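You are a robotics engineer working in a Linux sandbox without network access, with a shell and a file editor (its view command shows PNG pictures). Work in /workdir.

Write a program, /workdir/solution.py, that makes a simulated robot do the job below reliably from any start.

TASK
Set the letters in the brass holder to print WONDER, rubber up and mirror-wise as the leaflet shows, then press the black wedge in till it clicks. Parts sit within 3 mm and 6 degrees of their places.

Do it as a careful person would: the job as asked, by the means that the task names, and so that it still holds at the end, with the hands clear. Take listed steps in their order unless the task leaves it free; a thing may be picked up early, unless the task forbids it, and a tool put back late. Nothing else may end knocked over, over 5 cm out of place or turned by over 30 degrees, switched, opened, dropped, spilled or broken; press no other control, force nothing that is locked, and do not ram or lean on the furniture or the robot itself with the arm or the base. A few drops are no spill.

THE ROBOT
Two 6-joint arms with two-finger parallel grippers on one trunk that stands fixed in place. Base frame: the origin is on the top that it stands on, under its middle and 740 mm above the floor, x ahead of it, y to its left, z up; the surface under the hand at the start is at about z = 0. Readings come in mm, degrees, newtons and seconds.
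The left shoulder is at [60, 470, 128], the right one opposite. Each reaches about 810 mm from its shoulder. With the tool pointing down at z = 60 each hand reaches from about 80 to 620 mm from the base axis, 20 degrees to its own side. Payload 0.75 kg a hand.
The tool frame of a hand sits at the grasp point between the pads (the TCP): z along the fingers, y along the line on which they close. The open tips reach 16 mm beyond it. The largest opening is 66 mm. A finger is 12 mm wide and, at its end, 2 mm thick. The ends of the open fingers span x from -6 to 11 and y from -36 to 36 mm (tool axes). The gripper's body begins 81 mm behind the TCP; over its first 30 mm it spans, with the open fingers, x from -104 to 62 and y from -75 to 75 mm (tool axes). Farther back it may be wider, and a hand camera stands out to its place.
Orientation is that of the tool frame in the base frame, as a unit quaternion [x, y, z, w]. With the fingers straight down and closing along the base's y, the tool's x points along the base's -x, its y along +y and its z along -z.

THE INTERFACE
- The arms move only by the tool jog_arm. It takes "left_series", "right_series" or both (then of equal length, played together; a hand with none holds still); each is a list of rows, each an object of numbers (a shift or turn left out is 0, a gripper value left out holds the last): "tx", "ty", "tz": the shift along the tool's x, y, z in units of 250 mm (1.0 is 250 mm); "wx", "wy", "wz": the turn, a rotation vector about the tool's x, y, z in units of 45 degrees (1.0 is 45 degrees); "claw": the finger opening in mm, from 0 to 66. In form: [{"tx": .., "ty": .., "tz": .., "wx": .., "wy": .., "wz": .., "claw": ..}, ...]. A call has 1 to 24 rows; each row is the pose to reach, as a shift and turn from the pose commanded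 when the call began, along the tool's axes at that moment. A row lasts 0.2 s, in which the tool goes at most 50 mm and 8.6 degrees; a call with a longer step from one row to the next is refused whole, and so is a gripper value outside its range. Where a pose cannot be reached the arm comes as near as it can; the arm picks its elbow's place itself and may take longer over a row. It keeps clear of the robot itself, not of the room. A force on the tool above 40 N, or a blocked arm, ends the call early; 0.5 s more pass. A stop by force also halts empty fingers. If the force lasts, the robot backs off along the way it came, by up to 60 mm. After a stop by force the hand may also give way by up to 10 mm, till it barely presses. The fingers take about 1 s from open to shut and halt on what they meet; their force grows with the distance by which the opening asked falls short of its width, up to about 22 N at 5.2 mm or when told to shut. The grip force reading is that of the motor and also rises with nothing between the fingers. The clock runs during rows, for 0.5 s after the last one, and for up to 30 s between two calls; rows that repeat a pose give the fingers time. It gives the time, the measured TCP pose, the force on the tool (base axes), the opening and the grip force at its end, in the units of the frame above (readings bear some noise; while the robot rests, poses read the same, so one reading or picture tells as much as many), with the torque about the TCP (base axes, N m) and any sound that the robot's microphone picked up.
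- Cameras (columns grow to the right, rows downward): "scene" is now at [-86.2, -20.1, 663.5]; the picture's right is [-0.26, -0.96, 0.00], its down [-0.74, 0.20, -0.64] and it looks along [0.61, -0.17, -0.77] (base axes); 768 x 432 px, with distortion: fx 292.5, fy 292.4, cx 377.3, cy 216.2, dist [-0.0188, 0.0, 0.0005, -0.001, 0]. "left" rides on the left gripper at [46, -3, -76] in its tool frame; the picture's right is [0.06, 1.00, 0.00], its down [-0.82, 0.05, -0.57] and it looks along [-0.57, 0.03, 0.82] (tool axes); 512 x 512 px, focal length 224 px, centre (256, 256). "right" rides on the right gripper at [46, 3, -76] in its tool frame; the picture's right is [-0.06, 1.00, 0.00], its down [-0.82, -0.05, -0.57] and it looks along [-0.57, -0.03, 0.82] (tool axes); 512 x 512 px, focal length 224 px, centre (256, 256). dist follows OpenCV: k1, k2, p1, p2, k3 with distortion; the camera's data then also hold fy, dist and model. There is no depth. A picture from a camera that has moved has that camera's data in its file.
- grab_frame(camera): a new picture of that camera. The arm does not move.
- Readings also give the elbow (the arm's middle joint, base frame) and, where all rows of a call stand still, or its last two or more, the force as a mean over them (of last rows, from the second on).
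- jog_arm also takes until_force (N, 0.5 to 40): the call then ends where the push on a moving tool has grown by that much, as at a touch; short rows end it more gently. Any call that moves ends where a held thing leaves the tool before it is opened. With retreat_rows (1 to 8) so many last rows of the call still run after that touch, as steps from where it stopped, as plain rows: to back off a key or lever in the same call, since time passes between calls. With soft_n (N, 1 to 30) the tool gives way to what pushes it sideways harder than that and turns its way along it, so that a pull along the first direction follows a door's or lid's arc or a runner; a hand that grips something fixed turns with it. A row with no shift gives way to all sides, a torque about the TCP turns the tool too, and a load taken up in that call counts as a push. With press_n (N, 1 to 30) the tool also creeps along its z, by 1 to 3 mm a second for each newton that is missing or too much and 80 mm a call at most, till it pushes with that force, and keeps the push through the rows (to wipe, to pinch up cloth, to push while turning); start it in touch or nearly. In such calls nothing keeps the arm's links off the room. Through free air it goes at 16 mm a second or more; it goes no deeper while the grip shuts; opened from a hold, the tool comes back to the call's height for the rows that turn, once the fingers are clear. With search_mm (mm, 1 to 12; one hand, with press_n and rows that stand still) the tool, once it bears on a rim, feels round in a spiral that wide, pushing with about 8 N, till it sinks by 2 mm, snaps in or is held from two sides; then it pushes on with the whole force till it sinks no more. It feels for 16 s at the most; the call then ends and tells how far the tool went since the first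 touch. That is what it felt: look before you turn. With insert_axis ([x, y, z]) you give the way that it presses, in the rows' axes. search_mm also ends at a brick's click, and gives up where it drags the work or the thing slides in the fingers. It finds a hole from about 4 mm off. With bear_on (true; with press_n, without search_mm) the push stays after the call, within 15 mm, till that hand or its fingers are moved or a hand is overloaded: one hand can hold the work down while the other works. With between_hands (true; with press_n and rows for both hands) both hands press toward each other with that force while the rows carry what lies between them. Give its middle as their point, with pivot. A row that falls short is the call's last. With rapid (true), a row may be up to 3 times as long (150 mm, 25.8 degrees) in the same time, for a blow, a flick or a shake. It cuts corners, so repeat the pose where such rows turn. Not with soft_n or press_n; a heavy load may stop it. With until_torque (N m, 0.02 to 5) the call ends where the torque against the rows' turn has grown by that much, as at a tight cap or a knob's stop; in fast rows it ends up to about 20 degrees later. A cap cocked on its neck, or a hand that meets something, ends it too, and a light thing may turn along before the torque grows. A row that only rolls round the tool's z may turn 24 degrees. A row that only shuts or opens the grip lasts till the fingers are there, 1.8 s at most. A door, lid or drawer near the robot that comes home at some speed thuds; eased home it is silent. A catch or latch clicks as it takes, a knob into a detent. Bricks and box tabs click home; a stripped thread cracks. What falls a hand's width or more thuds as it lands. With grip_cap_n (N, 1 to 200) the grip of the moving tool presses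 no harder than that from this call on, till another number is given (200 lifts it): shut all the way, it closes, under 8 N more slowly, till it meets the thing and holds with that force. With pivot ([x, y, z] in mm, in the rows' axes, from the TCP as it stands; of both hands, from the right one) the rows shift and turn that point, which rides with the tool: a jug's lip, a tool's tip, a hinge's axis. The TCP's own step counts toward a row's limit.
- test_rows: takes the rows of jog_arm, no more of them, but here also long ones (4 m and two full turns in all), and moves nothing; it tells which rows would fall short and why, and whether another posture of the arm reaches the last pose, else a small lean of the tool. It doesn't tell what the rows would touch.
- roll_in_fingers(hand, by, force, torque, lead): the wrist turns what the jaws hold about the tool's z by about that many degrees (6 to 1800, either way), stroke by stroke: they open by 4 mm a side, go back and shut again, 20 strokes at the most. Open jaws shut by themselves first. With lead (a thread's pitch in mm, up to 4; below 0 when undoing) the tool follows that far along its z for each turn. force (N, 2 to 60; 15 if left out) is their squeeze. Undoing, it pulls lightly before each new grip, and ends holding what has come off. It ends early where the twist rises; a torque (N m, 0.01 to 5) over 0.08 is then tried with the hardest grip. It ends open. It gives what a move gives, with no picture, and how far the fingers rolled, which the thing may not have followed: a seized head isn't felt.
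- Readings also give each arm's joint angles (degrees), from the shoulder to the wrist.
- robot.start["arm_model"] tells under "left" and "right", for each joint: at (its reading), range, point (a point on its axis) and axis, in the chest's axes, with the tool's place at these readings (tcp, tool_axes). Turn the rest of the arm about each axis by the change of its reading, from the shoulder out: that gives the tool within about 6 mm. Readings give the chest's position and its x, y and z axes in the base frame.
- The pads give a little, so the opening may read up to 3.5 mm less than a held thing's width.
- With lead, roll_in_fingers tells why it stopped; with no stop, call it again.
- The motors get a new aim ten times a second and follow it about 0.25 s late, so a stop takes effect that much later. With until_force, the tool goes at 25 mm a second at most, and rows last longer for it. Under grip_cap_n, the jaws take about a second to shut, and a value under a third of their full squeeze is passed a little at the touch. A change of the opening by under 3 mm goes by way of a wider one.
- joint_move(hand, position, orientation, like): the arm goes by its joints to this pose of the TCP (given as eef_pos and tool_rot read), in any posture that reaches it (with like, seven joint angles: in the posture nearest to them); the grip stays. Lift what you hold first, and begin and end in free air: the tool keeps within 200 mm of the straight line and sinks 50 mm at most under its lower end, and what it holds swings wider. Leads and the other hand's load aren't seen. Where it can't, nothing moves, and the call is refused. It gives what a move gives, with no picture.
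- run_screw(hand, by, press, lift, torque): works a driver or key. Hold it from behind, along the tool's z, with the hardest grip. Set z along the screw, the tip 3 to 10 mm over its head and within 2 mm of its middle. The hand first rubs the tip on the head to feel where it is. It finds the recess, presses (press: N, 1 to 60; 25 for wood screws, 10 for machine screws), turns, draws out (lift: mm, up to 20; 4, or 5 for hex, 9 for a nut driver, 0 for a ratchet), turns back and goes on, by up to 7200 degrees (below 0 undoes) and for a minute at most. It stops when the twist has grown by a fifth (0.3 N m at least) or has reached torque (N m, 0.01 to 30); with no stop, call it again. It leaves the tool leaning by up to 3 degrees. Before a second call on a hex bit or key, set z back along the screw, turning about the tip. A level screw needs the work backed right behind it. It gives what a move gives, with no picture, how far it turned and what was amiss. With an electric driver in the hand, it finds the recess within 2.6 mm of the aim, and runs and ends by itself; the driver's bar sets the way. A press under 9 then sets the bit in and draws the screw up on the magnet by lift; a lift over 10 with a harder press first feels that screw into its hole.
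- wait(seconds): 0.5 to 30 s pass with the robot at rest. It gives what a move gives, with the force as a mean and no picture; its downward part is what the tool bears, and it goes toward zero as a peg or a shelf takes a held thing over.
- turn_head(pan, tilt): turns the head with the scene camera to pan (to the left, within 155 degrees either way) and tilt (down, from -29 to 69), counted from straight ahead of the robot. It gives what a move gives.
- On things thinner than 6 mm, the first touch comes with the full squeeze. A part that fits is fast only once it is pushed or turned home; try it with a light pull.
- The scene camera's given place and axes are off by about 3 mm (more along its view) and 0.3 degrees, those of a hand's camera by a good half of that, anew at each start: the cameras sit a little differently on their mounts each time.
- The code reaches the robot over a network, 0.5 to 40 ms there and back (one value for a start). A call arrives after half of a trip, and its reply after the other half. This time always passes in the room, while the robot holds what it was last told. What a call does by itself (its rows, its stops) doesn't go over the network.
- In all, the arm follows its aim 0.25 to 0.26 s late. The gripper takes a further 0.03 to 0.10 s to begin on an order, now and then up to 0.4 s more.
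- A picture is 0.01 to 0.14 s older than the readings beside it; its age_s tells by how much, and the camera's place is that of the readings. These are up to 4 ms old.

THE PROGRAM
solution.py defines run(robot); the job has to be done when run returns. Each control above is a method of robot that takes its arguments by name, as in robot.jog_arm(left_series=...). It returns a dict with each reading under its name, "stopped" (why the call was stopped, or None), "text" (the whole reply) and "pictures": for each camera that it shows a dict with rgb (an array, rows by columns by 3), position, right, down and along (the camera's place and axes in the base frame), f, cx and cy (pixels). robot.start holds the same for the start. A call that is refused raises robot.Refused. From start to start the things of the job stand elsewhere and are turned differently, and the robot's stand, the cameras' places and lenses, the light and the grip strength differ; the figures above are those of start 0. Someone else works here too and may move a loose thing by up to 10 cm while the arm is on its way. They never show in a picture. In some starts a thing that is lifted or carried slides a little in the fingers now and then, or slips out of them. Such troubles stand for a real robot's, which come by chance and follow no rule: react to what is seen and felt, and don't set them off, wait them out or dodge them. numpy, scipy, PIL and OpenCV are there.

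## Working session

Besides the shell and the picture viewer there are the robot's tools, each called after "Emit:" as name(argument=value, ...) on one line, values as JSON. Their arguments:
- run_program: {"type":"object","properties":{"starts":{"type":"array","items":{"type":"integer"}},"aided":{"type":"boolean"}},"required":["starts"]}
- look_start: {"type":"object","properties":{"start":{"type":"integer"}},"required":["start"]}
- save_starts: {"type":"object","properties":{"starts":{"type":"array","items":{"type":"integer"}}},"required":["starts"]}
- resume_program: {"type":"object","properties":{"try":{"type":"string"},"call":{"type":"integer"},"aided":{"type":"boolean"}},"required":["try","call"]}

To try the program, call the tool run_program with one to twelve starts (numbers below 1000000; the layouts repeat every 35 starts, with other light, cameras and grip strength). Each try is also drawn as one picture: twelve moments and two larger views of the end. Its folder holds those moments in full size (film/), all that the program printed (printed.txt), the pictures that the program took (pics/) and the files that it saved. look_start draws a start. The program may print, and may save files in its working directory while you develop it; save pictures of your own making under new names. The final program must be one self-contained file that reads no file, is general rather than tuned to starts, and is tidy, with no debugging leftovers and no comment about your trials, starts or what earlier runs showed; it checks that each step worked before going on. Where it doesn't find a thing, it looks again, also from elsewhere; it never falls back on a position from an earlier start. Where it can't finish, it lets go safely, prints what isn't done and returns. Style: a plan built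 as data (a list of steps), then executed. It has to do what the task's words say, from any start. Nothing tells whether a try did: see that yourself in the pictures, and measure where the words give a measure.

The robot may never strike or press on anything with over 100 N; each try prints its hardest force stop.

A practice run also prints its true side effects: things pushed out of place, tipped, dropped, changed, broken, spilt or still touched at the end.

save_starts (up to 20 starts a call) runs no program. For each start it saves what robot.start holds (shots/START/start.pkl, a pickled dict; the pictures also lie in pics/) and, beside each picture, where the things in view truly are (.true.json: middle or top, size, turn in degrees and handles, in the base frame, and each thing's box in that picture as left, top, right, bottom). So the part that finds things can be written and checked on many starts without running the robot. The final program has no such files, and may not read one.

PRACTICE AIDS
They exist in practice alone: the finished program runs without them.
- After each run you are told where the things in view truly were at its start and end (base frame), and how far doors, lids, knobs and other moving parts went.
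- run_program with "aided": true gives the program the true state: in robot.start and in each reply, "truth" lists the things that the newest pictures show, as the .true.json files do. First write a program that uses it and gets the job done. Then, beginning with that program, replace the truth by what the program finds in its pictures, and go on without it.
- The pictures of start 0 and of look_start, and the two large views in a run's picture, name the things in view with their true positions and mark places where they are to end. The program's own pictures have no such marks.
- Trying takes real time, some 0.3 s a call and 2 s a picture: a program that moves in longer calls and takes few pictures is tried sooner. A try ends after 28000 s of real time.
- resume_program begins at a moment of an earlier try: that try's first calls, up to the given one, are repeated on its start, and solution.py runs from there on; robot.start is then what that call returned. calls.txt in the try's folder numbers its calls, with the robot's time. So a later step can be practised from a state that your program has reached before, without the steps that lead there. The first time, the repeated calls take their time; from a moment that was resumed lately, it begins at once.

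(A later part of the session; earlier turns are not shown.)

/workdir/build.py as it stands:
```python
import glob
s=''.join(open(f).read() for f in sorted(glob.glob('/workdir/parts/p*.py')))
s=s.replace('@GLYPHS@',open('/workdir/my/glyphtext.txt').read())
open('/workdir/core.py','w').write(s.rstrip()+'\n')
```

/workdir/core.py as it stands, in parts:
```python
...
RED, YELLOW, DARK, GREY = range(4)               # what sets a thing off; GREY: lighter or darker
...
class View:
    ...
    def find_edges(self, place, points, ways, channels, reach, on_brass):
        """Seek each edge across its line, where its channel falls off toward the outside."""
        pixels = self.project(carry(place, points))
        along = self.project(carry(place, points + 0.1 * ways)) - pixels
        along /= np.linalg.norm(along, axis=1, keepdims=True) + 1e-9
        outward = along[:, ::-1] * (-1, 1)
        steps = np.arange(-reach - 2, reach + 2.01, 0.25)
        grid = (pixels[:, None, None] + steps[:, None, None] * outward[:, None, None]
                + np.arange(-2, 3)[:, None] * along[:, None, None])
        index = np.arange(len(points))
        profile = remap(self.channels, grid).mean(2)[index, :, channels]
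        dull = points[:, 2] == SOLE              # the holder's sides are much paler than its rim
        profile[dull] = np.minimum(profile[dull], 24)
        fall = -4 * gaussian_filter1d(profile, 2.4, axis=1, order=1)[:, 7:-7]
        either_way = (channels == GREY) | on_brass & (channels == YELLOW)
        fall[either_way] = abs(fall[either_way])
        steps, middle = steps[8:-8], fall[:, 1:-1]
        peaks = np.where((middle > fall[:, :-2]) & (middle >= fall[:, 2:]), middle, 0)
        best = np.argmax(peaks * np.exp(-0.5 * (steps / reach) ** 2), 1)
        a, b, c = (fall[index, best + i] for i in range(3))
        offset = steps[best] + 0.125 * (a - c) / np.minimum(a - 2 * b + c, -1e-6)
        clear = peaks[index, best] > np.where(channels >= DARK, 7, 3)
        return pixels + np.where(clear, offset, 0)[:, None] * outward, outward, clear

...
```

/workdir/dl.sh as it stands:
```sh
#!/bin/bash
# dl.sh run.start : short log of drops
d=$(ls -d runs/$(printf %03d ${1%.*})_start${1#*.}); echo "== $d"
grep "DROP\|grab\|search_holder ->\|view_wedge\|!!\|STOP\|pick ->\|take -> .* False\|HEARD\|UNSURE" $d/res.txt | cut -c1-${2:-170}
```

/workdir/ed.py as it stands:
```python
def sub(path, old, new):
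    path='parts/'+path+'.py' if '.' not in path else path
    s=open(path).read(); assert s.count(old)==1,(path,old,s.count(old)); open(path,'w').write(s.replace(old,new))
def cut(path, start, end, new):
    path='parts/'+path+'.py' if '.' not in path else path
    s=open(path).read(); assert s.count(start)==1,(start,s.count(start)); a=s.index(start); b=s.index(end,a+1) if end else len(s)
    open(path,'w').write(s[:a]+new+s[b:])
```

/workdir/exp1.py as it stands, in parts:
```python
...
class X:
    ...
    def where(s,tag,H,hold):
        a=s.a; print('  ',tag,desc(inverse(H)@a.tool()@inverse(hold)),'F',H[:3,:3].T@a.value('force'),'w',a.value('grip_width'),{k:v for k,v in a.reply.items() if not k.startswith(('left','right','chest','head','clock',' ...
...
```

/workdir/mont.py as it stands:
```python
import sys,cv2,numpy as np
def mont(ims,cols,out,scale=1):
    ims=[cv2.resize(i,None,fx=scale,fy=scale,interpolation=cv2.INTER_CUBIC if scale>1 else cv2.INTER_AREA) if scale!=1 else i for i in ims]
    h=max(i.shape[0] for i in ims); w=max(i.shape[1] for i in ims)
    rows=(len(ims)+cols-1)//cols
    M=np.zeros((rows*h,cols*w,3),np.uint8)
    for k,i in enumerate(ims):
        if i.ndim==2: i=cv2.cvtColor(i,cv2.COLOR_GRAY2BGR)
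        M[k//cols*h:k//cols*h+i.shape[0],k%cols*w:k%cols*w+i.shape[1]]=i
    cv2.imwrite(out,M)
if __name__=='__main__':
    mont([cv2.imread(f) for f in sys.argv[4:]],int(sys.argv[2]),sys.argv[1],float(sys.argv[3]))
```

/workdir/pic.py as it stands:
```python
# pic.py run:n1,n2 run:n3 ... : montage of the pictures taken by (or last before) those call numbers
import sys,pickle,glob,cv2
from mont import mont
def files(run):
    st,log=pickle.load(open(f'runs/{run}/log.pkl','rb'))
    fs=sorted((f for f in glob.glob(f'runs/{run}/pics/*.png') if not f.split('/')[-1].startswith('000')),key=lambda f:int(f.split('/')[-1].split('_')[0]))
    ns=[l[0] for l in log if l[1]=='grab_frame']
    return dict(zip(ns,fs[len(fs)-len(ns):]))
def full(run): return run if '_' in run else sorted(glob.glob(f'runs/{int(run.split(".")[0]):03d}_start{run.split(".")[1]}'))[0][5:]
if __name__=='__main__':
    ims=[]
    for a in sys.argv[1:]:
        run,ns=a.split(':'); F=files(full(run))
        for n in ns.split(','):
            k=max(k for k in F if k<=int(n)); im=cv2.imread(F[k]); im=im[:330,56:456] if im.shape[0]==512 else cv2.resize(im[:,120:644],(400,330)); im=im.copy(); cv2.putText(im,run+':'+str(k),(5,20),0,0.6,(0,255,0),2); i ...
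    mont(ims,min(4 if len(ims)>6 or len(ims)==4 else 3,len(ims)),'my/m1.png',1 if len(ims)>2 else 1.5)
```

```bash
cd /workdir && ./dl.sh 51.228 | tail -90; cat b3.py; cat off.py
```

```text
== runs/051_start228
 43    21  pick -> R right w 20.9 direct 1 hold [ 1.7  0.5 33.1] pitch -0
100    69  pick -> E right w 20.9 direct 1 hold [ 5.5  0.1 32.1] pitch 3
136   111  pick -> D right w 20.9 direct 1 hold [-2.3 -0.2 33.2] pitch -1
168   154  pick -> N right w 20.9 direct 1 hold [-4.2 -0.2 32.2] pitch 1
195   193  pick -> O right w 20.9 direct 1 hold [-2.  -0.3 34.4] pitch 1
223   240  pick -> W right w 20.9 direct 1 hold [ 1.6  0.3 32.7] pitch -1
307   276  pick -> None right w 34.8 direct 1 hold None
415   292  pick -> None right w 34.8 direct 0 hold None
423   306   search_holder -> TRUE in holder [-99.5 -26.5  14. ] tilt 0
544   313  pick -> None right w 34.8 direct 1 hold None
702   328   !! pick the wedge is no longer there
875   348   !! pick the wedge is no longer there
1037   368  pick -> None right w 34.8 direct 0 hold None
1198   384   !! pick the wedge is no longer there
1352   400   !! pick the wedge is no longer there
1498   415  pick -> None right w 34.8 direct 1 hold None
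1650   428   !! pick the wedge is not where it was
1661   443   search_holder -> TRUE in holder [-99.5 -26.5  14. ] tilt 0
1668   453   search_holder -> TRUE in holder [-99.5 -26.5  14. ] tilt 0
1675   464   search_holder -> TRUE in holder [-99.5 -26.5  14. ] tilt 0
1675   464   view_wedge -> lean 0 [ 191.3 -432.4    0. ] [  0.   -0.  147.6] [[179.0, -419.0, 14.0], 0, -35.0]
1846   478   !! pick the wedge is no longer there
1862   501   search_holder -> TRUE in holder [-99.5 -26.5  14. ] tilt 0
1869   512   search_holder -> TRUE in holder [-99.5 -26.5  14. ] tilt 0
1876   522   search_holder -> TRUE in holder [-99.5 -26.5  14. ] tilt 0
1876   522   view_wedge -> lean 0 [ 191.6 -432.4    0. ] [  0.   -0.  147.5] [[179.0, -419.0, 14.0], 0, -35.0]
2035   536  pick -> None right w 34.8 direct 0 hold None
2053   551   search_holder -> TRUE in holder [-99.5 -26.5  14. ] tilt 0
2060   562   search_holder -> TRUE in holder [-99.5 -26.5  14. ] tilt 0
2067   572   search_holder -> TRUE in holder [-99.5 -26.5  14. ] tilt 0
2067   572   view_wedge -> lean 0 [ 191.6 -432.3    0. ] [ -0.    0.  147.6] [[179.0, -419.0, 14.0], 0, -35.0]
2224   582   !! pick the wedge is no longer there
2236   601   search_holder -> TRUE in holder [-99.5 -26.5  14. ] tilt 0
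2243   611   search_holder -> TRUE in holder [-99.5 -26.5  14. ] tilt 0
2250   622   search_holder -> TRUE in holder [-99.5 -26.5  14. ] tilt 0
2250   622   view_wedge -> lean 0 [ 191.6 -432.9    0. ] [  0.  -0. 148.] [[179.0, -419.0, 14.0], 0, -35.0]
2394   631   !! pick the wedge is no longer there
2407   649   search_holder -> TRUE in holder [-99.5 -26.5  14. ] tilt 0
2414   660   search_holder -> TRUE in holder [-99.5 -26.5  14. ] tilt 0
2421   670   search_holder -> TRUE in holder [-99.5 -26.5  14. ] tilt 0
2421   670   view_wedge -> lean 0 [ 191.9 -433.1    0. ] [  0.   -0.  147.9] [[179.0, -419.0, 14.0], 0, -35.0]
2555   679   !! pick the wedge is no longer there
2567   697   search_holder -> TRUE in holder [-99.5 -26.5  14. ] tilt 0
2574   708   search_holder -> TRUE in holder [-99.5 -26.5  14. ] tilt 0
2581   719   search_holder -> TRUE in holder [-99.5 -26.5  14. ] tilt 0
2581   719   view_wedge -> lean 0 [ 192.1 -432.8    0. ] [  0.   -0.  148.5] [[179.0, -419.0, 14.0], 0, -35.0]
2740   733  pick -> None right w 38.0 direct 0 hold None
2783   753   search_holder -> TRUE in holder [-99.5 -26.5  14. ] tilt 0
2790   763   search_holder -> TRUE in holder [-99.5 -26.5  14. ] tilt 0
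2790   763   view_wedge -> lean 0 [ 192.1 -432.1    0. ] [  0.   -0.  148.3] [[179.0, -419.0, 14.0], 0, -35.0]
2945   773   !! pick the wedge is no longer there
2952   783   view_wedge -> lean 0 [ 179.1 -432.3    0. ] [  0.    0.  147.5] [[179.0, -419.0, 14.0], 0, -35.0]
3071   792   !! pick the wedge is no longer there
3083   810   search_holder -> TRUE in holder [-99.5 -26.5  14. ] tilt 0
3095   821   search_holder -> TRUE in holder [-99.5 -26.5  14. ] tilt 0
3102   832   search_holder -> TRUE in holder [-99.5 -26.5  14. ] tilt 0
3102   832   view_wedge -> lean 0 [ 192.  -433.1    0. ] [  0.   -0.  148.4] [[179.0, -419.0, 14.0], 0, -35.0]
3247   845  pick -> None right w 34.8 direct 0 hold None
3266   860   search_holder -> TRUE in holder [-99.5 -26.5  14. ] tilt 0
3273   871   search_holder -> TRUE in holder [-99.5 -26.5  14. ] tilt 0
3280   881   search_holder -> TRUE in holder [-99.5 -26.5  14. ] tilt 0
3280   881   view_wedge -> lean 0 [ 192.3 -432.8    0. ] [  0.   -0.  148.5] [[179.0, -419.0, 14.0], 0, -35.0]
3427   890   !! pick the wedge is no longer there
from off import *
r=Run(sys.argv[1]); ims=[]
def offs(n):
    l=[l for l in r.lines if 'off [' in l and int(l.split()[0])<=n][-1]
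    return np.array(l.split('off [')[1].split(']')[0].split(),float)
for n in map(int,sys.argv[2].split(',')):
    r.at(n); r.arms[r.hand].offsets=offs(n); v=r.view(n)
    T=[t for l in r.log if l[0]<=n for t in (l[3].get('truth') or []) if t['name']=='locking wedge'][-1]
    g=upright(T['centre'][0]+float(sys.argv[3]),T['centre'][1]+float(sys.argv[4]),T['yaw'])
    px=np.int32(v.project(carry(g,(0,0,14)))); box=(max(px[0]-55,0),max(px[1]-50,0),max(px[0]-55,0)+110,max(px[1]-50,0)+100)
    cl=v.cluttered()
    for sh in (SHAPES[WEDGE],TOPS[WEDGE]):
        f=v.make_out(sh,[g],0.5,0.0)
        if f is None: print(n,'none'); f=Fit(g,0,0,0,0)
        print(n,'shows',v.shows(carry(g,(0,0,14)),16),'share %.2f n %d miss %.2f'%(f.share,f.count,f.miss),f.pose[:3,3],'%.0f'%yaw_of(f.pose),'cam',v.camera[:3,3])
        vv=View.__new__(View); vv.__dict__=dict(v.__dict__); vv.rgb=v.rgb*1.8; vv.rgb[cl>0,2]+=40
        ims.append(overlay(vv,sh,f.pose,cl,box=box,label='%d %.2f %d'%(n,f.share,f.count)))
mont(ims,4,'my/m1.png',1)
# offline helpers: rebuild views of a logged run
import sys,pickle,re,time,json,cv2; sys.path.insert(0,'/workdir')
from core import *
from pic import files,full
from mont import mont
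np.set_printoptions(suppress=True,precision=1,linewidth=200)
class Run:
    def __init__(s,run):
        s.run=run=full(run); s.F=files(run); s.start,s.log=pickle.load(open(f'runs/{run}/log.pkl','rb')); s.Refused=Exception
        s.arms={h:Arm(s,h,[]) for h in SIDE}; s.lines=open(f'runs/{run}/res.txt').read().splitlines()
        for h in SIDE:
            n=[n for n in s.F if h in s.F[n]][0]; s.at(n); s.arms[h].calibrate()
    def at(s,n):
        f=s.F[n]; j=json.load(open(f.replace('.png','.json'))); j['rgb']=cv2.imread(f)[...,::-1].copy(); s.p=j
        rep=[l[3] for l in s.log if l[0]<n and 'clock' in l[3] and 'right_eef_pos' in l[3]]
        for a in s.arms.values(): a.reply=rep[-1] if rep else s.start
        s.hand='left' if 'left' in f else 'right'
    def grab_frame(s,camera): return {'pictures':{camera:s.p}}
    def view(s,n):
        s.at(n); return s.arms[s.hand].look()
    def truth(s,n):
        return {t['name']:t for t in [l for l in s.log if l[0]==n][0][3].get('truth') or []}
def overlay(v,shape,place,blind=None,brass=False,box=(200,140,310,280),k=3,label=''):
    x0,y0,x1,y1=box
    im=cv2.resize(np.uint8(np.clip(v.rgb[y0:y1,x0:x1,::-1],0,255)),None,fx=k,fy=k,interpolation=cv2.INTER_CUBIC)
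    pts,ways,ch=v.edge_points(shape,place,blind)
    if len(pts):
        e,o,c=v.find_edges(place,pts,ways,ch,2,brass)
        for p,q,ok in zip(v.project(carry(place,pts)),e,c):
            cv2.circle(im,tuple(np.int32((p-(x0,y0)+.5)*k)),2,(0,255,0) if ok and np.linalg.norm(p-q)<1 else (0,0,255),-1)
    cv2.putText(im,label,(5,20),0,0.6,(255,0,0),2); return im
```

```bash
cd /workdir && awk '$1>=290 && $1<=1700' runs/051_start228/res.txt | cut -c1-220 | head -80; python3 pic.py 51.228:306,414,543,702,875,1036
```

```text
306   276     fit make_out 0.61 n11 a11 [ 1.2  0.7 -1.7] [-0.1 -0.2  3.9]
306   276     fit make_out 0.79 n11 a11 [ 0.9 -0.9 -1.9] [ 0.1 -0.2 -7.7]
306   276     fit make_out 0.64 n9 a7 [ 3.8  0.3 -9.6] [ 0.1  0.5 -5.3]
306   276     fit make_out 0.71 n10 a10 [ 0.9  0.2 -0.4] [-0.3  0.1 15.4]
306   276     fit make_out 0.64 n9 a7 [ 4.1  1.7 -9.6] [-0.1  0.5  1. ]
306   276   study -> wedge(181,-436,148) S(344,-475,94) A(274,-80,-89) strangers [(193, -316), (209, -300), (182, -336)] off [-0.3 -0.2 -0.2  4.5 -0.5 -1.2]
306   276     fit make_out 0.79 n11 a11 [ 1.5  1.4 -1.7] [-0.1 -0.2 -0.8]
306   276   sight_piece -> [ 172.5 -431.2   -1.7] [  0.   0. 148.] true [ 179. -419.    0.] [  0.   0. -35.]
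307   276  pick -> None right w 34.8 direct 1 hold None
307   276  pick wedge
309   279   sight_holder -> [ 228.4 -336.8   -2.9] [ 0.  -0.  53.9] 
414   292   study -> wedge(191,-434,146) S(344,-475,94) A(274,-80,-89) strangers [(182, -336)] off [-0.3 -0.3 -0.3  4.6 -0.6 -1.2]
414   292   sight_piece -> [ 169.9 -429.8   -3.5] [  0.   -0.  146.2] true [ 179. -419.    0.] [  0.   0. -35.]
415   292  pick -> None right w 34.8 direct 0 hold None
415   292  pick wedge
417   295   sight_holder -> [ 233.4 -334.2   -2.4] [ 0.  -0.  53.7] 
421   303   survey -> S(344,-475,94) A(274,-80,-89) strangers [(171, -415)] H [ 216.3 -327.6    0. ] [ 0.   0.  50.5]
421   303   search_holder wedge
423   306    sight_holder -> [ 229.  -336.3   -3. ] [ 0. -0. 54.] 
423   306   search_holder -> TRUE in holder [-99.5 -26.5  14. ] tilt 0
543   313     fit make_out 0.61 n11 a11 [ 1.   0.5 -1.1] [-0.1 -0.2  3.5]
543   313     fit make_out 0.61 n11 a11 [ 0.6 -1.2 -1.3] [ 0.1 -0.2 -8. ]
543   313     fit make_out 0.61 n11 a11 [ 1.5 -1.5 -1. ] [  0.2  -0.2 -18. ]
543   313     fit make_out 0.61 n11 a11 [ 1.3  0.4 -0.8] [-0.2 -0.2 14.9]
543   313   study -> S(344,-475,94) A(274,-80,-89) wedge(182,-437,147) strangers [(193, -314), (182, -335), (209, -298)] off [-0.3 -0.2 -0.2  4.7 -0.5 -1.2]
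543   313     fit make_out 0.61 n11 a11 [ 0.6  1.1 -1.2] [-0.  -0.2 -0.3]
543   313   sight_piece -> [ 172.2 -430.4   -1.2] [ -0.   -0.  147.7] true [ 179. -419.    0.] [  0.   0. -35.]
544   313  pick -> None right w 34.8 direct 1 hold None
544   313  pick wedge
546   315   sight_holder -> [ 227.6 -336.8   -3. ] [ 0.   0.  53.8] 
702   328   study -> S(344,-475,94) A(274,-80,-89) strangers [(182, -335)] off [-0.3 -0.2 -0.2  4.8 -0.5 -1.1]
702   328   !! pick the wedge is no longer there
702   328  recover 
709   336  survey -> S(344,-475,94) A(274,-80,-89) strangers [(171, -415)] H [ 216.3 -327.4    0. ] [ 0.   0.  50.6]
709   336  pick wedge
711   339   sight_holder -> [ 228.9 -336.5   -3.2] [-0.  -0.  53.9] 
875   348   study -> S(344,-475,94) A(274,-80,-89) strangers [] off [-0.3 -0.2 -0.2  4.9 -0.5 -1.1]
875   348   !! pick the wedge is no longer there
875   348  recover 
878   352  survey -> S(344,-475,94) A(274,-80,-89) strangers [(171, -415)] H [ 216.3 -327.6    0. ] [ 0.   0.  50.6]
878   352  pick wedge
880   356   sight_holder -> [ 229. -336.   -3.] [-0.  0. 54.] 
1036   368   study -> S(344,-475,94) A(274,-80,-89) wedge(191,-432,147) strangers [] off [-0.2 -0.1 -0.1  4.9 -0.5 -1.2]
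1036   368   sight_piece -> [ 169.2 -428.9   -3.4] [ -0.   -0.  148.4] true [ 179. -419.    0.] [  0.   0. -35.]
1037   368  pick -> None right w 34.8 direct 0 hold None
1037   368  pick wedge
1198   384   study -> S(344,-475,94) A(274,-80,-89) strangers [] off [-0.2 -0.1 -0.1  4.9 -0.5 -1.1]
1198   384   !! pick the wedge is no longer there
1198   384  recover 
1202   388  survey -> S(344,-475,94) A(274,-80,-89) strangers [(171, -415)] H [ 216.5 -327.5    0. ] [ 0.   0.  50.5]
1202   388  pick wedge
1204   391   sight_holder -> [ 228.8 -336.3   -3.5] [-0.  0. 54.] 
1352   400   study -> S(344,-475,94) A(274,-80,-89) strangers [] off [-0.2 -0.1 -0.1  4.9 -0.5 -1.1]
1352   400   !! pick the wedge is no longer there
1352   400  recover 
1356   404  survey -> S(344,-475,94) A(274,-80,-89) strangers [(171, -415)] H [ 216.2 -327.6    0. ] [ 0.   0.  50.7]
1356   404  pick wedge
1358   407   sight_holder -> [ 228.8 -336.1   -3.5] [ 0.   0.  53.9] 
1497   415     fit make_out 0.79 n11 a11 [ 0.4  0.6 -0.4] [-0.1 -0.2  3.5]
1497   415     fit make_out 0.79 n11 a11 [ 0.2 -0.9 -0.9] [ 0.1 -0.2 -8.1]
1497   415     fit make_out 0.64 n9 a7 [ 4.   1.6 -9.8] [-0.1  0.4  3.9]
1497   415     fit make_out 0.71 n10 a10 [0.3 0.  0.8] [-0.2 -0.  15. ]
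1497   415     fit make_out 0.64 n9 a7 [ 3.6  1.9 -9.4] [ 0.   0.3 -5.8]
1497   415     fit make_out 0.64 n9 a7 [ 4.   0.9 -9.9] [-0.   0.4  0.6]
1497   415   study -> S(344,-475,94) A(274,-80,-89) wedge(181,-435,148) strangers [(194, -313), (183, -334), (209, -298)] off [-0.2 -0.1 -0.1  4.9 -0.5 -1.1]
1497   415     fit make_out 0.79 n11 a11 [ 0.9 -0.1 -0.6] [-0.  -0.2 -0.8]
1497   415     fit make_out 0.64 n9 a7 [ 4.3  1.5 -9.8] [-0.   0.4  0.1]
1497   415   sight_piece -> [ 172.8 -430.5   -0.6] [ -0.    0.  147.6] true [ 179. -419.    0.] [  0.   0. -35.]
1498   415  pick -> None right w 34.8 direct 1 hold None
1498   415  pick wedge
1500   418   sight_holder -> [ 227.4 -336.3   -2.8] [ 0.   0.  53.8] 
1645   426     fit make_out 0.62 n8 a8 [-0.1  0.9 -0.3] [-0.   0.   2.4]
1645   426     fit make_out 0.69 n9 a9 [ 1.4  2.3 -1.2] [ 0.  -0.  -8.5]
1645   426     fit make_out 0.62 n8 a8 [-0.3  1.3 -0.5] [ 0.  0. -1.]
1645   426   study -> A(274,-80,-89) wedge(178,-432,146) S(342,-465,93) strangers [(193, -323)] off [-0.2 -0.1 -0.1  5.  -0.6 -1.1]
1645   426     fit make_out 0.62 n8 a8 [ 0.1  0.1 -0.6] [-0.   0.  -0.1]
1645   426   sight_piece -> [ 178.3 -432.1   -0.6] [  0.    0.  146.6] true [ 179. -419.    0.] [  0.   0. -35.]
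1650   428   !! pick the wedge is not where it was
1650   428  recover 
1651   431  pick wedge
```

View /workdir/my/m1.png

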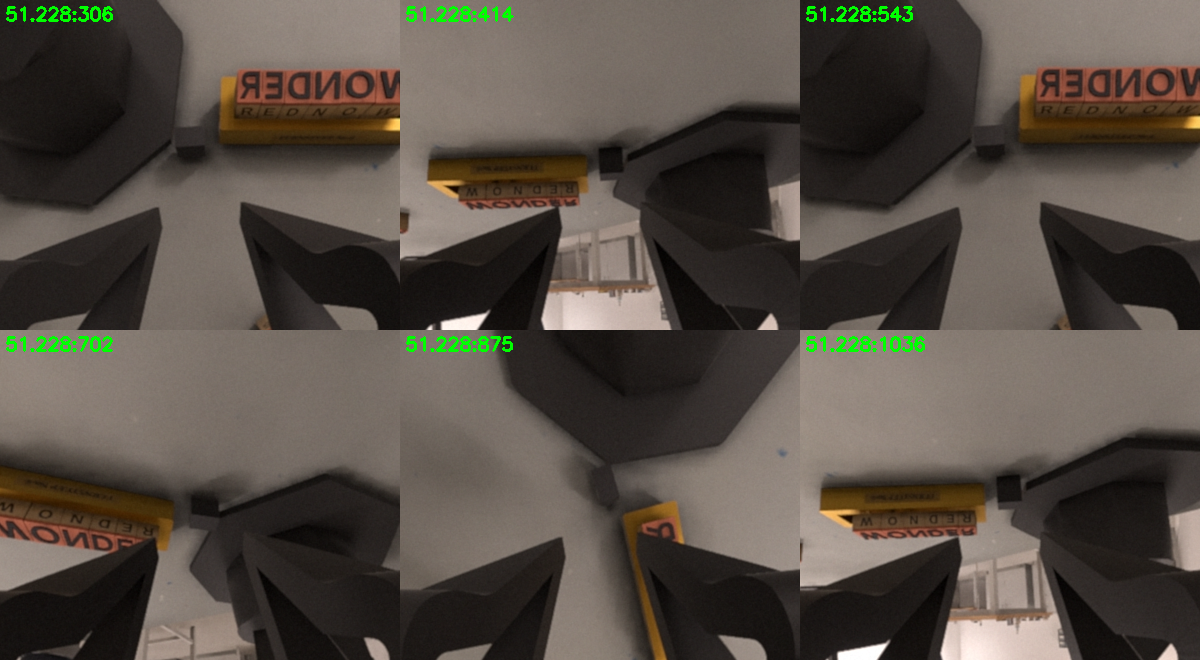

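```bash
cd /workdir && cp -r parts my/parts_ctx14a && python3 - <<'E'
from ed import *
sub('p2',"""        clear = peaks[index, best] > np.where(channels >= DARK, 7, 3)
""","""        least = np.clip(abs(profile).max(1) / 16, 3, 7)      # edges in the shade are fainter
        clear = peaks[index, best] > np.where(channels >= DARK, least, 3)
""")
E
python3 build.py; python3 b3.py 51.228 306,414,702,875,1198,1650 0 -12
```

```text
306 shows True share 0.47 n 8 miss 0.85 [ 187.1 -438.1    3.1] -32 cam [ 247.6 -467.   192.6]
306 shows True share 0.67 n 12 miss 0.62 [ 172.6 -431.3   -0.9] -32 cam [ 247.6 -467.   192.6]
414 shows False share 0.92 n 11 miss 0.33 [ 170.1 -429.6   -3.8] -34 cam [ 339.2 -532.9  127.4]
414 shows False share 0.94 n 15 miss 0.26 [ 169.7 -429.3   -4.2] -34 cam [ 339.2 -532.9  127.4]
702 shows True share 0.80 n 8 miss 0.45 [ 177.7 -433.1   -1.7] -31 cam [ 293.7 -472.8  157.3]
702 shows True share 0.75 n 12 miss 0.52 [ 177.7 -433.1   -1.6] -33 cam [ 293.7 -472.8  157.3]
875 none
875 shows True share 0.00 n 0 miss 0.00 [ 179. -431.    0.] -35 cam [ 215.8 -408.9  194.5]
875 shows True share 0.53 n 8 miss 0.71 [ 187.8 -431.7    0.8] -33 cam [ 215.8 -408.9  194.5]
1198 none
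1198 shows True share 0.00 n 0 miss 0.00 [ 179. -431.    0.] -35 cam [ 191.3 -427.9  189.9]
1198 none
1198 shows True share 0.00 n 0 miss 0.00 [ 179. -431.    0.] -35 cam [ 191.3 -427.9  189.9]
1650 shows True share 0.44 n 7 miss 0.96 [ 181.6 -434.4   -4.5] -40 cam [ 209.4 -431.1  141.9]
1650 shows True share 0.70 n 14 miss 0.54 [ 179.3 -431.5    0.8] -33 cam [ 209.4 -431.1  141.9]
```

View /workdir/my/m1.png

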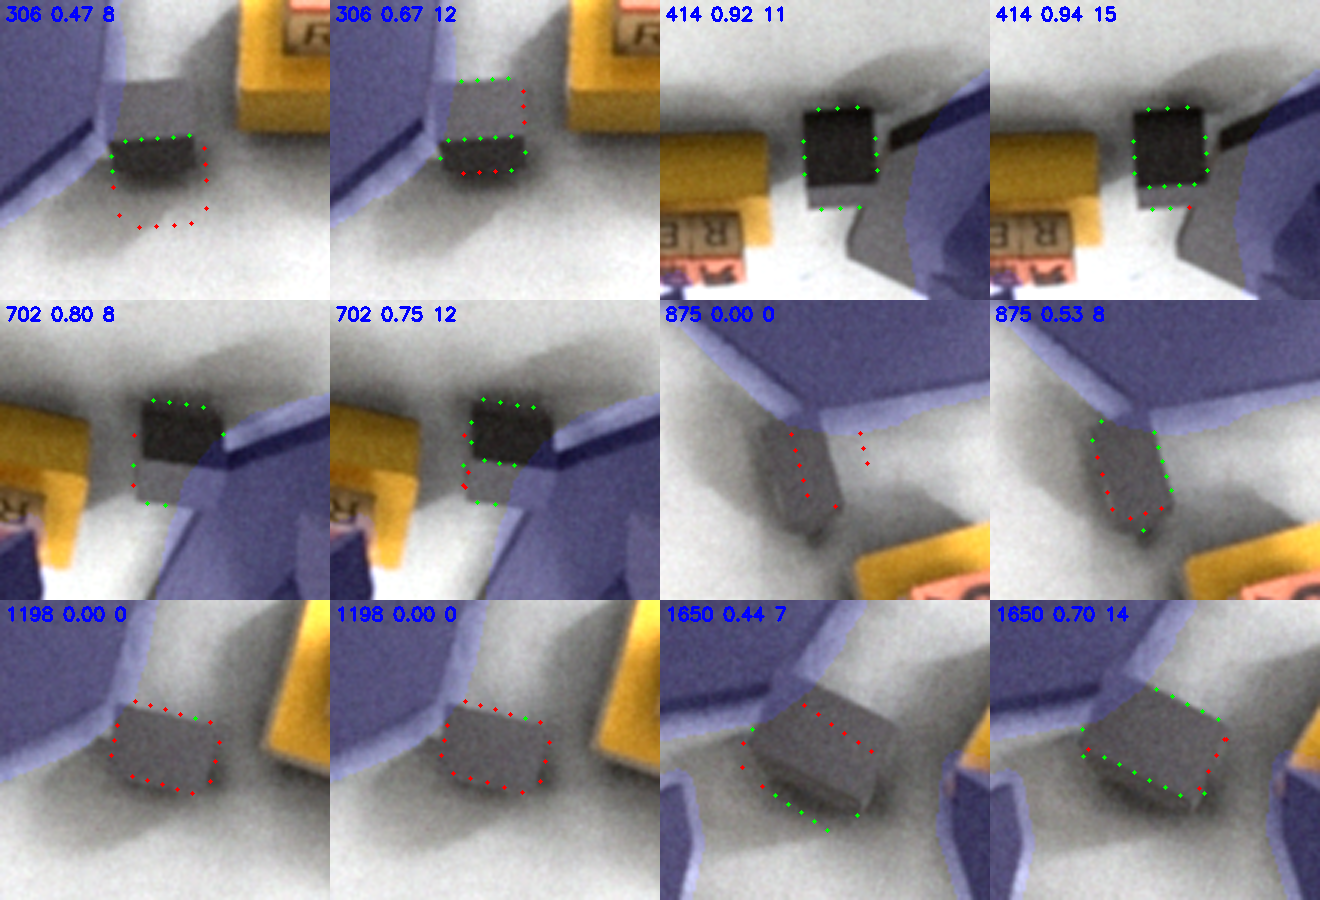

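```bash
cd /workdir && ls -t *.py | head -40 | tr '\n' ' '; echo; grep -l "spot_wedge\|notice" *.py; cat harness.py
```

```text
core.py b3.py solution.py sab_resume.py plan1.py b2.py sab_undo.py sab_stop.py x1.py b1.py k1.py sab_push.py k6.py k5.py k4.py k3.py k2.py h14.py h13.py h12.py h11.py h10.py h9.py h8.py h7.py h6.py h5.py h4.py h3.py h2.py h1.py harness.py sab_drop.py s4.py s3.py s2.py w17.py w16.py w15.py w14.py 
core.py
e2.py
q9.py
sab_wedge.py
solution.py
w1.py
w11.py
w7.py


# ======================= DEV HARNESS =======================
import os, sys, pickle, time, traceback
np.set_printoptions(suppress=True, precision=1, linewidth=200)
NAMES={c:f'letter {c.lower()} stamp' for c in 'WONDERAS'}; NAMES['wedge']='locking wedge'; NAMES['holder']='brass letter holder'
class Logged:
    def __init__(s,r): s.r=r; s.start=r.start; s.Refused=r.Refused; s.log=[]; s.n=0; s.last=r.start; s.truth={}; s.hook=None; s.take(r.start)
    def take(s,out):
        for t in out.get('truth') or []: s.truth[t['name']]=t
    def __getattr__(s,name):
        def f(**k):
            if s.hook: s.hook(name,k)
            out=getattr(s.r,name)(**k); s.n+=1
            if name=='grab_frame': say('  pic',max(os.listdir('pics'),key=lambda f:int(f.split('_')[0])) if os.path.isdir('pics') else '') if 0 else None
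            if 'clock' in out: s.last=out
            if name=='grab_frame': s.take(out)
            if name!='test_rows' and 'short' in out['text']: say('SHORT',[l for l in out['text'].splitlines() if 'short' in l])
            if 'leant' in out['text']: say('LEANT',[l for l in out['text'].splitlines() if 'leant' in l])
            if out.get('heard'): say('HEARD',out['heard'],out.get('right_force'),out.get('left_force'))
            if out.get('stopped'): say('STOP',out['stopped'])
            s.log.append((s.n,name,k,{a:b for a,b in out.items() if a!='pictures'})); return out
        return f
R=None; OUT=None; DEPTHS=[0]
def say(*a): print('%3d %5.0f'%(R.n,R.last['clock']),' '*DEPTHS[0],*a,file=OUT,flush=True)
def tpose(name):
    t=R.truth.get(NAMES[name]); return t and upright(*t['centre'][:2],t['yaw'],t['foot_top_z'][0])
def trel(name):
    h,p=tpose('holder'),tpose(name)
    if h is None or p is None: return ''
    return 'TRUE %s dxyz %s yaw %.0f tilt %s'%(name,carry(inverse(h),p[:3,3])-(slot(name),0,0),wrap(yaw_of(p)-yaw_of(h),180 if name in TWO_WAY else 360),R.truth[NAMES[name]]['tilt'])
def desc(m): return '%s %s'%(m[:3,3],spin_of(m))
def trace(cls,name,after=None,before=None):
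    f=getattr(cls,name)
    def g(s,*a,**k):
        if before: say(name,before(s,*a,**k))
        DEPTHS[0]+=bool(before)
        try: r=f(s,*a,**k)
        except Trouble as t:
            if before: say('!!',name,t)
            raise
        finally: DEPTHS[0]-=bool(before)
        if after: say(name,'->',after(s,r,*a,**k))
        return r
    setattr(cls,name,g); return g
def pieces(j): return ' '.join('%s(%d,%d,%d%s)'%(n,p[0,3],p[1,3],yaw_of(p),',L%d'%lean_of(p) if lean_of(p)>5 else '') for n,p in j.room.pieces.items())+' strangers '+str([tuple(np.int32(s[:2]).tolist()) for s in j.room.strangers()])
def rel(j): 
    if not j.held: return desc(j.room.holder)
    m=inverse(j.room.holder)@j.arm.tool()@inverse(j.hold); return 'piece %s %s'%(m[:3,3]-(slot(j.held),0,0),spin_of(m))
def install():
    trace(Job,'pick',before=lambda j,n:n,after=lambda j,r,n:'%s %s w %.1f direct %d hold %s'%(j.held,j.arm.hand,j.arm.value('grip_width'),j.direct,j.held and '%s pitch %.0f'%(j.hold[:3,3],pitch_of(j.hold))))
    trace(Job,'put_down',before=lambda j:j.held,after=lambda j,r:pieces(j))
    trace(Job,'insert',before=lambda j,s:'%s cost %.1f slack %.0f entry %.0f'%(j.held,s.cost,s.end-slot(j.held),s.entry-slot(j.held)))
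    trace(Job,'survey',after=lambda j,r:pieces(j)+' H '+desc(j.room.holder))
    trace(Job,'study',after=lambda j,r:pieces(j)+' off '+str(j.arm.offsets))
    trace(Job,'sight_piece',after=lambda j,r,v,n,g:desc(r)+' true '+(desc(tpose(n)) if tpose(n) is not None else ''))
    trace(Job,'sight_holder',after=lambda j,r,*a:rel(j)+' '+(trel(j.held) if j.held else ''))
    trace(Job,'check_row',after=lambda j,r:'slack %.1f '%j.room.slack+trel(j.room.row[-1]))
    trace(Job,'recover',before=lambda j:'')
    f=View.fit
    def fit(s,shape,guess,spread,*a,**k):
        r=f(s,shape,guess,spread,*a,**k); c=sys._getframe(1).f_code.co_name
        if c in('sight_holder','sight_piece') and r.share<0.8 or c=='make_out' and r.share>0.6 and shape is not SHAPES[WEDGE]: say('  fit',c,'%.2f n%d a%d'%r[1:4],desc(inverse(guess)@r.pose))
        return r
    View.fit=fit
    def recorded(name):
        f=getattr(Job,name)
        def g(s,v,*a,**k):
            r=s.room; REC.append((R.n,name,a,k,dict(camera=v.camera,tool=v.tool,held=s.held,hold=s.hold,holder=r.holder,row=list(r.row),slack=r.slack,tilt=s.arm.tilt_doubt())))
            return f(s,v,*a,**k)
        setattr(Job,name,g)
    for n in ('sight_hold','sight_holder','sight_piece'): recorded(n)
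    sh=Job.sight_hold
    def sight_hold(s,v,**k):
        h=s.hold; ok=sh(s,v,**k); d=h@inverse(s.hold)
        if not ok: say('  HOLD UNSURE',k)
        if np.linalg.norm(d[:3,3])>1.5 or angle_between(h,s.hold)>2: say('  SLID',desc(d),k)
        return ok
    Job.sight_hold=sight_hold
    p=Arm.push
    def push(s,*goals):
        try: p(s,*goals)
        finally:
            j=JOB[0]; say('  push',rel(j) if j.held else (inverse(j.room.holder)@s.tool())[:3,3],'F',j.room.holder[:3,:3].T@s.value('force'),'w',s.value('grip_width'))
    Arm.push=push
    st=Arm.settle
    def settle(s,goal,within,tries):
        n=R.n; d=st(s,goal,within,tries)
        if d>within: say('  settle left %.1f of %.1f after %d'%(d,within,R.n-n))
        return d
    Arm.settle=settle
    ro=Room.route
    def route(s,hand,goal,opening):
        t=ro(s,hand,goal,opening); b=s.balls(); c=[s.clearance(hand,x,opening,b) for x in t[:-1]]
        if min(c)<min(0,c[0],c[-1])-2: say('  TIGHT route %.0f ends %.0f %.0f'%(min(c),c[0],c[-1]))
        return t
    Room.route=route
    i=Job.__init__
    def init(s,r): i(s,r); JOB.append(s)
    Job.__init__=init
JOB=[]; REC=[]
_run=run
def run(robot):
    global R,OUT
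    R=Logged(robot); OUT=open('res.txt','w'); install()
    if 'sabotage' in globals(): sabotage(R)
    t=time.process_time()
    try: _run(R)
    finally:
        pickle.dump((R.start,R.log),open('log.pkl','wb')); pickle.dump(REC,open('rec.pkl','wb'))
        print('calls',R.n,'clock',R.last['clock'],'cpu %.0f'%(time.process_time()-t))
def hrel(name):
    h,t=tpose('holder'),R.truth.get(NAMES[name])
    return '' if h is None or t is None else 'TRUE in holder %s tilt %s'%(carry(inverse(h),t['centre']),t['tilt'])
_install=install
def install():
    _install()
    trace(Job,'grab',before=lambda j,n,p:'%s at %s %s'%(n,carry(inverse(j.room.holder),p),hrel(n)))
    trace(Job,'take',after=lambda j,r,n,*a:'%s %s w %.1f'%(n,r,j.arm.value('grip_width')))
    trace(Job,'search_holder',before=lambda j,n:n,after=lambda j,r,n:hrel(n))
    trace(Job,'view_wedge',after=lambda j,r:'lean %.0f %s %s'%(lean_of(j.room.pieces[WEDGE]),desc(j.room.pieces[WEDGE]),R.truth.get(NAMES[WEDGE]) and [R.truth[NAMES[WEDGE]][k] for k in ('centre','tilt','yaw')]))
    tr=Room.traces
    def traces(r,v,name):
        REC.append((R.n,'stray',(name,),{},dict(camera=v.camera,tool=v.tool,holder=r.holder,row=list(r.row),slack=r.slack,pieces=dict(r.pieces),tilt=1)))
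        return tr(r,v,name)
    Room.traces=traces
```

```bash
cd /workdir && cat w11.py; echo ----; cat w7.py; cat parts/p3.py | sed -n 1,188p
```

```text
# dataset of pictures of the loose, tumbled wedge
from off import *
D=[]
for run in '29.1 29.2 29.3 29.11 29.17 29.19 27.48 26.79'.split():
    r=Run(run); rec=pickle.load(open(f'runs/{r.run}/rec.pkl','rb')); done=set(); cams={}
    for n,name,a,k,st in rec:
        if name in('notice','sight_piece'): cams[max(m for m in r.F if m<=n)]=st
    for n,st in cams.items():
        T=r.truth(n).get('locking wedge')
        if not T or T['foot_top_z'][0]>1 or 'scene' in r.F[n]: continue
        v=r.view(n); v.camera=st['camera']; v.tool=st['tool']; c=np.array(T['centre'])
        if not v.shows(c,16): continue
        d=np.linalg.norm(v.camera[:3,3]-c)
        if d>215: continue
        D.append((run,n,st['camera'],st['tool'],st['tilt'],T,d))
pickle.dump(D,open('my/wedgeset.pkl','wb')); print(len(D))
import collections; print(collections.Counter((t[5]['centre'][2],t[5]['tilt']) for t in D), np.histogram([t[6] for t in D],[0,120,150,180,220])[0])
----
from off import *
r=Run(sys.argv[1]); n=int(sys.argv[2]); room=Room({}); room.leaflet=upright(520,-200,0)
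T=r.truth(n); v=r.view(n)
mo=View.make_out; ims=[]
def make_out(s,shape,*a,**k):
    f=mo(s,shape,*a,**k); print('top' if shape is TOPS[WEDGE] else 'dark',f and (f.pose[:3,3],f[1:]))
    if f: ims.append(overlay(s,shape,f.pose,box=(150,150,400,400)))
    return f
View.make_out=make_out
room.notice(v,3.0); print(room.pieces.keys())
if ims: cv2.imwrite('my/m2.png',np.hstack(ims))
# ---------------------------------------------------------------------------------------- the arm

NEARLY = np.array([0.12, 0.7, 0.2, 0, 0, 0])     # how far off a joint may be and count as there
STRAIGHT = 15.0                                  # an elbow that is bent less may fold the wrong way


class Arm:
    """One arm.  Poses given to it are true ones; it allows for its joints' offsets and friction."""

    def __init__(self, robot, hand, sounds):
        self.robot, self.hand, self.sounds, self.reply = robot, hand, sounds, robot.start
        self.command = self.reading()
        self.mount = inverse(self.reading()) @ camera_pose(robot.start["pictures"][hand])
        self.mount_error = np.eye(4)
        self.offsets, self.doubt = np.zeros(6), np.eye(6) * 3.0 ** 2
        self.bias = np.zeros(6)
        self.adrift = True       # whether the robot's last command is known only roughly

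    def value(self, name):
        return self.reply[f"{self.hand}_{name}"]

    def reading(self):
        return pose(self.value("eef_pos"), Rotation.from_quat(self.value("tool_rot")).as_matrix())

    def axes(self, tool):
        return forward(self.hand, joints_for(self.hand, tool)).axes

    def to_true(self, tool, sign=1):
        return pose(tool[:3, 3], spin(sign * self.offsets @ self.axes(tool)) @ tool[:3, :3])

    def to_read(self, tool):
        near = self.to_true(tool, -1)
        return pose(tool[:3, 3], spin(-self.offsets @ self.axes(near)) @ tool[:3, :3])

    def tool(self):
        return self.to_true(self.reading())

    def learn(self, view, error, spread):
        """Refine the joints' offsets from the turn by which a view is off, and right the view."""
        axes = self.axes(view.reading).T
        self.doubt += np.eye(6) * 0.15 ** 2
        gain = self.doubt @ axes.T @ np.linalg.inv(axes @ self.doubt @ axes.T + spread)
        self.offsets = self.offsets + gain @ error
        self.doubt -= gain @ axes @ self.doubt
        before = view.tool
        self.place(view)
        return view.tool @ inverse(before)

    def tilt_doubt(self):
        axes = self.axes(self.reading()).T[:2]
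        return max(0.5, np.sqrt(np.trace(axes @ self.doubt @ axes.T) / 2))

    def place(self, view):
        view.tool = self.to_true(view.reading)
        view.camera = view.tool @ self.mount_error @ self.mount

    def look(self):
        picture = self.robot.grab_frame(camera=self.hand)["pictures"][self.hand]
        view = View(picture, np.eye(4))
        view.reading = camera_pose(picture) @ inverse(self.mount)
        self.place(view)
        view.hide_fingers(view.tool, self.value("grip_width"))
        return view

    def calibrate(self):
        """Find from the fingers' outline where the camera sits on the hand."""
        view, fingers = self.look(), Fingers(self.value("grip_width"))
        view.blind[:] = 0
        fits = [view.fit(fingers, view.tool @ shift(z=z), (0.05, 0.05, 0.05, 3, 3, 4),
                         (14, 10, 6, 6, 4, 3, 2, 2)) for z in (0, -3, 3)]
        fit = max(fits, key=lambda fit: fit.share)
        if fit.share > 0.7:
            self.mount_error = inverse(fit.pose) @ view.tool @ self.mount_error
        return fit.share > 0.7

    def rows(self, commands, claw=None):
        """The arguments that give commanded poses to the robot, one to a row."""
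        rows = []
        for change in inverse(self.command) @ commands:
            numbers = np.r_[change[:3, 3] / 250, spin_of(change) / 45]
            rows.append(dict(zip(("tx", "ty", "tz", "wx", "wy", "wz"), map(float, numbers))))
            if claw is not None:
                rows[-1]["claw"] = float(claw)
        return {f"{self.hand}_series": rows}

    def can_take(self, tool, margin=5):
        """Whether the robot lets the hand come this close to the arm's own foot or to the trunk."""
        for foot, radius in ((SHOULDER[self.hand], 190), (np.zeros(3), 90)):
            inward = (foot - carry(tool, [(0, 0, 0), (0, 0, -110)]))[:, :2]
            distance = np.linalg.norm(inward, axis=1)
            if distance.min() < radius:
                closer = shift(*margin * inward[0] / distance[0]) @ self.to_read(tool)
                return "no clear posture" not in self.robot.test_rows(**self.rows([closer]))["text"]
        return True

    def send(self, commands, claw=None, step=40):
        """Go through commanded poses in rows of at most this step; tells whether all were met."""
        stops = []
        for a, b in zip([self.command, *commands], commands):
            count = 1 + int(max(np.linalg.norm((b - a)[:3, 3]) / step, angle_between(a, b) / 7.6))
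            stops += [between(a, b, (i + 1) / count) for i in range(count)]
        for batch in np.array_split(stops, -(-len(stops) // 22)):
            self.reply = self.robot.jog_arm(**self.rows(batch, claw))
            self.command = batch[-1]
            self.sounds.append(str(self.reply.get("heard") or ""))
            if self.reply["stopped"]:
                self.command, self.adrift = self.reading(), True
                raise Trouble(self.reply["stopped"])
            if "out of reach" in self.reply["text"]:
                self.command, self.adrift = self.lead(self.joints(), 0), True
                return False
        return True

    def grip(self, opening):
        self.send([self.command] * 2, opening)

    def aim(self, goal, now):
        """The joint angles for a goal; a heavy joint that is nearly there stays where it is."""
        goal, free = self.to_read(goal), np.ones(6, bool)
        wanted, weight = joints_for(self.hand, goal), np.array([1, 1, 1, 0.7, 0.7, 2.0])
        for group in ([1], [0, 2]):
            free[group] = abs(wanted - now)[group] > NEARLY[group]
            wanted[~free] = now[~free]
            chain = forward(self.hand, wanted)
            levers = np.radians(np.cross(chain.axes, chain.tool[:3, 3] - chain.points))
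            miss = np.r_[goal[:3, 3] - chain.tool[:3, 3], spin_of(goal @ inverse(chain.tool))]
            wanted[free] += np.linalg.lstsq((np.c_[levers, chain.axes][free] * weight).T,
                                            miss * weight, rcond=None)[0]
        return wanted, np.sign(wanted - now) * (abs(wanted - now) > 0.1)

    def lead(self, joints, ways):
        """The command that takes the joints to these angles against their friction."""
        points = forward(self.hand, joints).points - SHOULDER[self.hand]
        elbow, wrist = points[[2, 4]] @ spin((0, 0, joints[0]))[:, 0]
        load = (0.8 * elbow + 1.5 * wrist) / 1000
        sag = np.array([0, -1.22 * load, -0.42, 0, 0, 0])
        friction = np.array([0.14, 1.02 * load, 0.43, 0.18, 0.15, 0.22])
        return forward(self.hand, joints + sag + ways * friction + self.bias).tool

    def joints(self):
        return joints_for(self.hand, self.reading())

    def bend_elbow(self):
        """Ask more of the wrist than it has, which a straight arm makes up by raising its elbow."""
        if self.value("joint angles")[3] < STRAIGHT:
            joints = self.joints()
            joints[4] = JOINT_RANGE[1, 4] + 12
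            tilted = forward(self.hand, joints).tool
            self.send([tilted] * 2, step=15)
            self.send([within_reach(self.hand, tilted)] * 2, step=15)

    def glide(self, goal, *before):
        """Go to a goal through free air, and note how far the joints stay behind."""
        wanted, ways = self.aim(goal, self.joints())
        commands = [self.lead(*self.aim(tool, self.joints())) for tool in before]
        commands += [self.lead(wanted, ways)] * 2 + [self.lead(wanted, 0)]
        if self.send(commands, step=12):
            self.bias += 0.5 * np.clip(wanted - self.joints(), -0.6, 0.6) * (1, 0, 1, 1, 1, 1)

    def settle(self, goal, within, tries):
        """Glide to a goal again and again till the tool is there; gives the distance left."""
        for _ in range(tries):
            off = inverse(goal) @ self.tool()
            if max(np.linalg.norm(off[:3, 3]), *abs(spin_of(off)) / (1.2, 1.2, 0.6)) < within:
                break
            self.glide(goal)
        return np.linalg.norm((goal - self.tool())[:3, 3])

    def push(self, *goals):
        """Go slowly through goals that may lie beyond what the tool meets."""
        commands, now = [], self.joints()
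        for goal in goals:
            now, ways = self.aim(goal, now)
            commands.append(self.lead(now, ways))
        self.send(commands, step=2)

    def follow(self, tools, claw=None):
        """Sweep through poses that lie close together."""
        self.bias[:] = 0
        commands = [self.lead(joints_for(self.hand, self.to_read(tool)), 0) for tool in tools]
        if not self.send(commands, claw):
            raise Trouble(f"the {self.hand} arm falls short")
        if self.adrift:
            self.reply = self.robot.joint_move(
                hand=self.hand, position=self.command[:3, 3].tolist(),
                orientation=Rotation.from_matrix(self.command[:3, :3]).as_quat().tolist(),
                like=self.value("joint angles"))
            self.adrift = False
```

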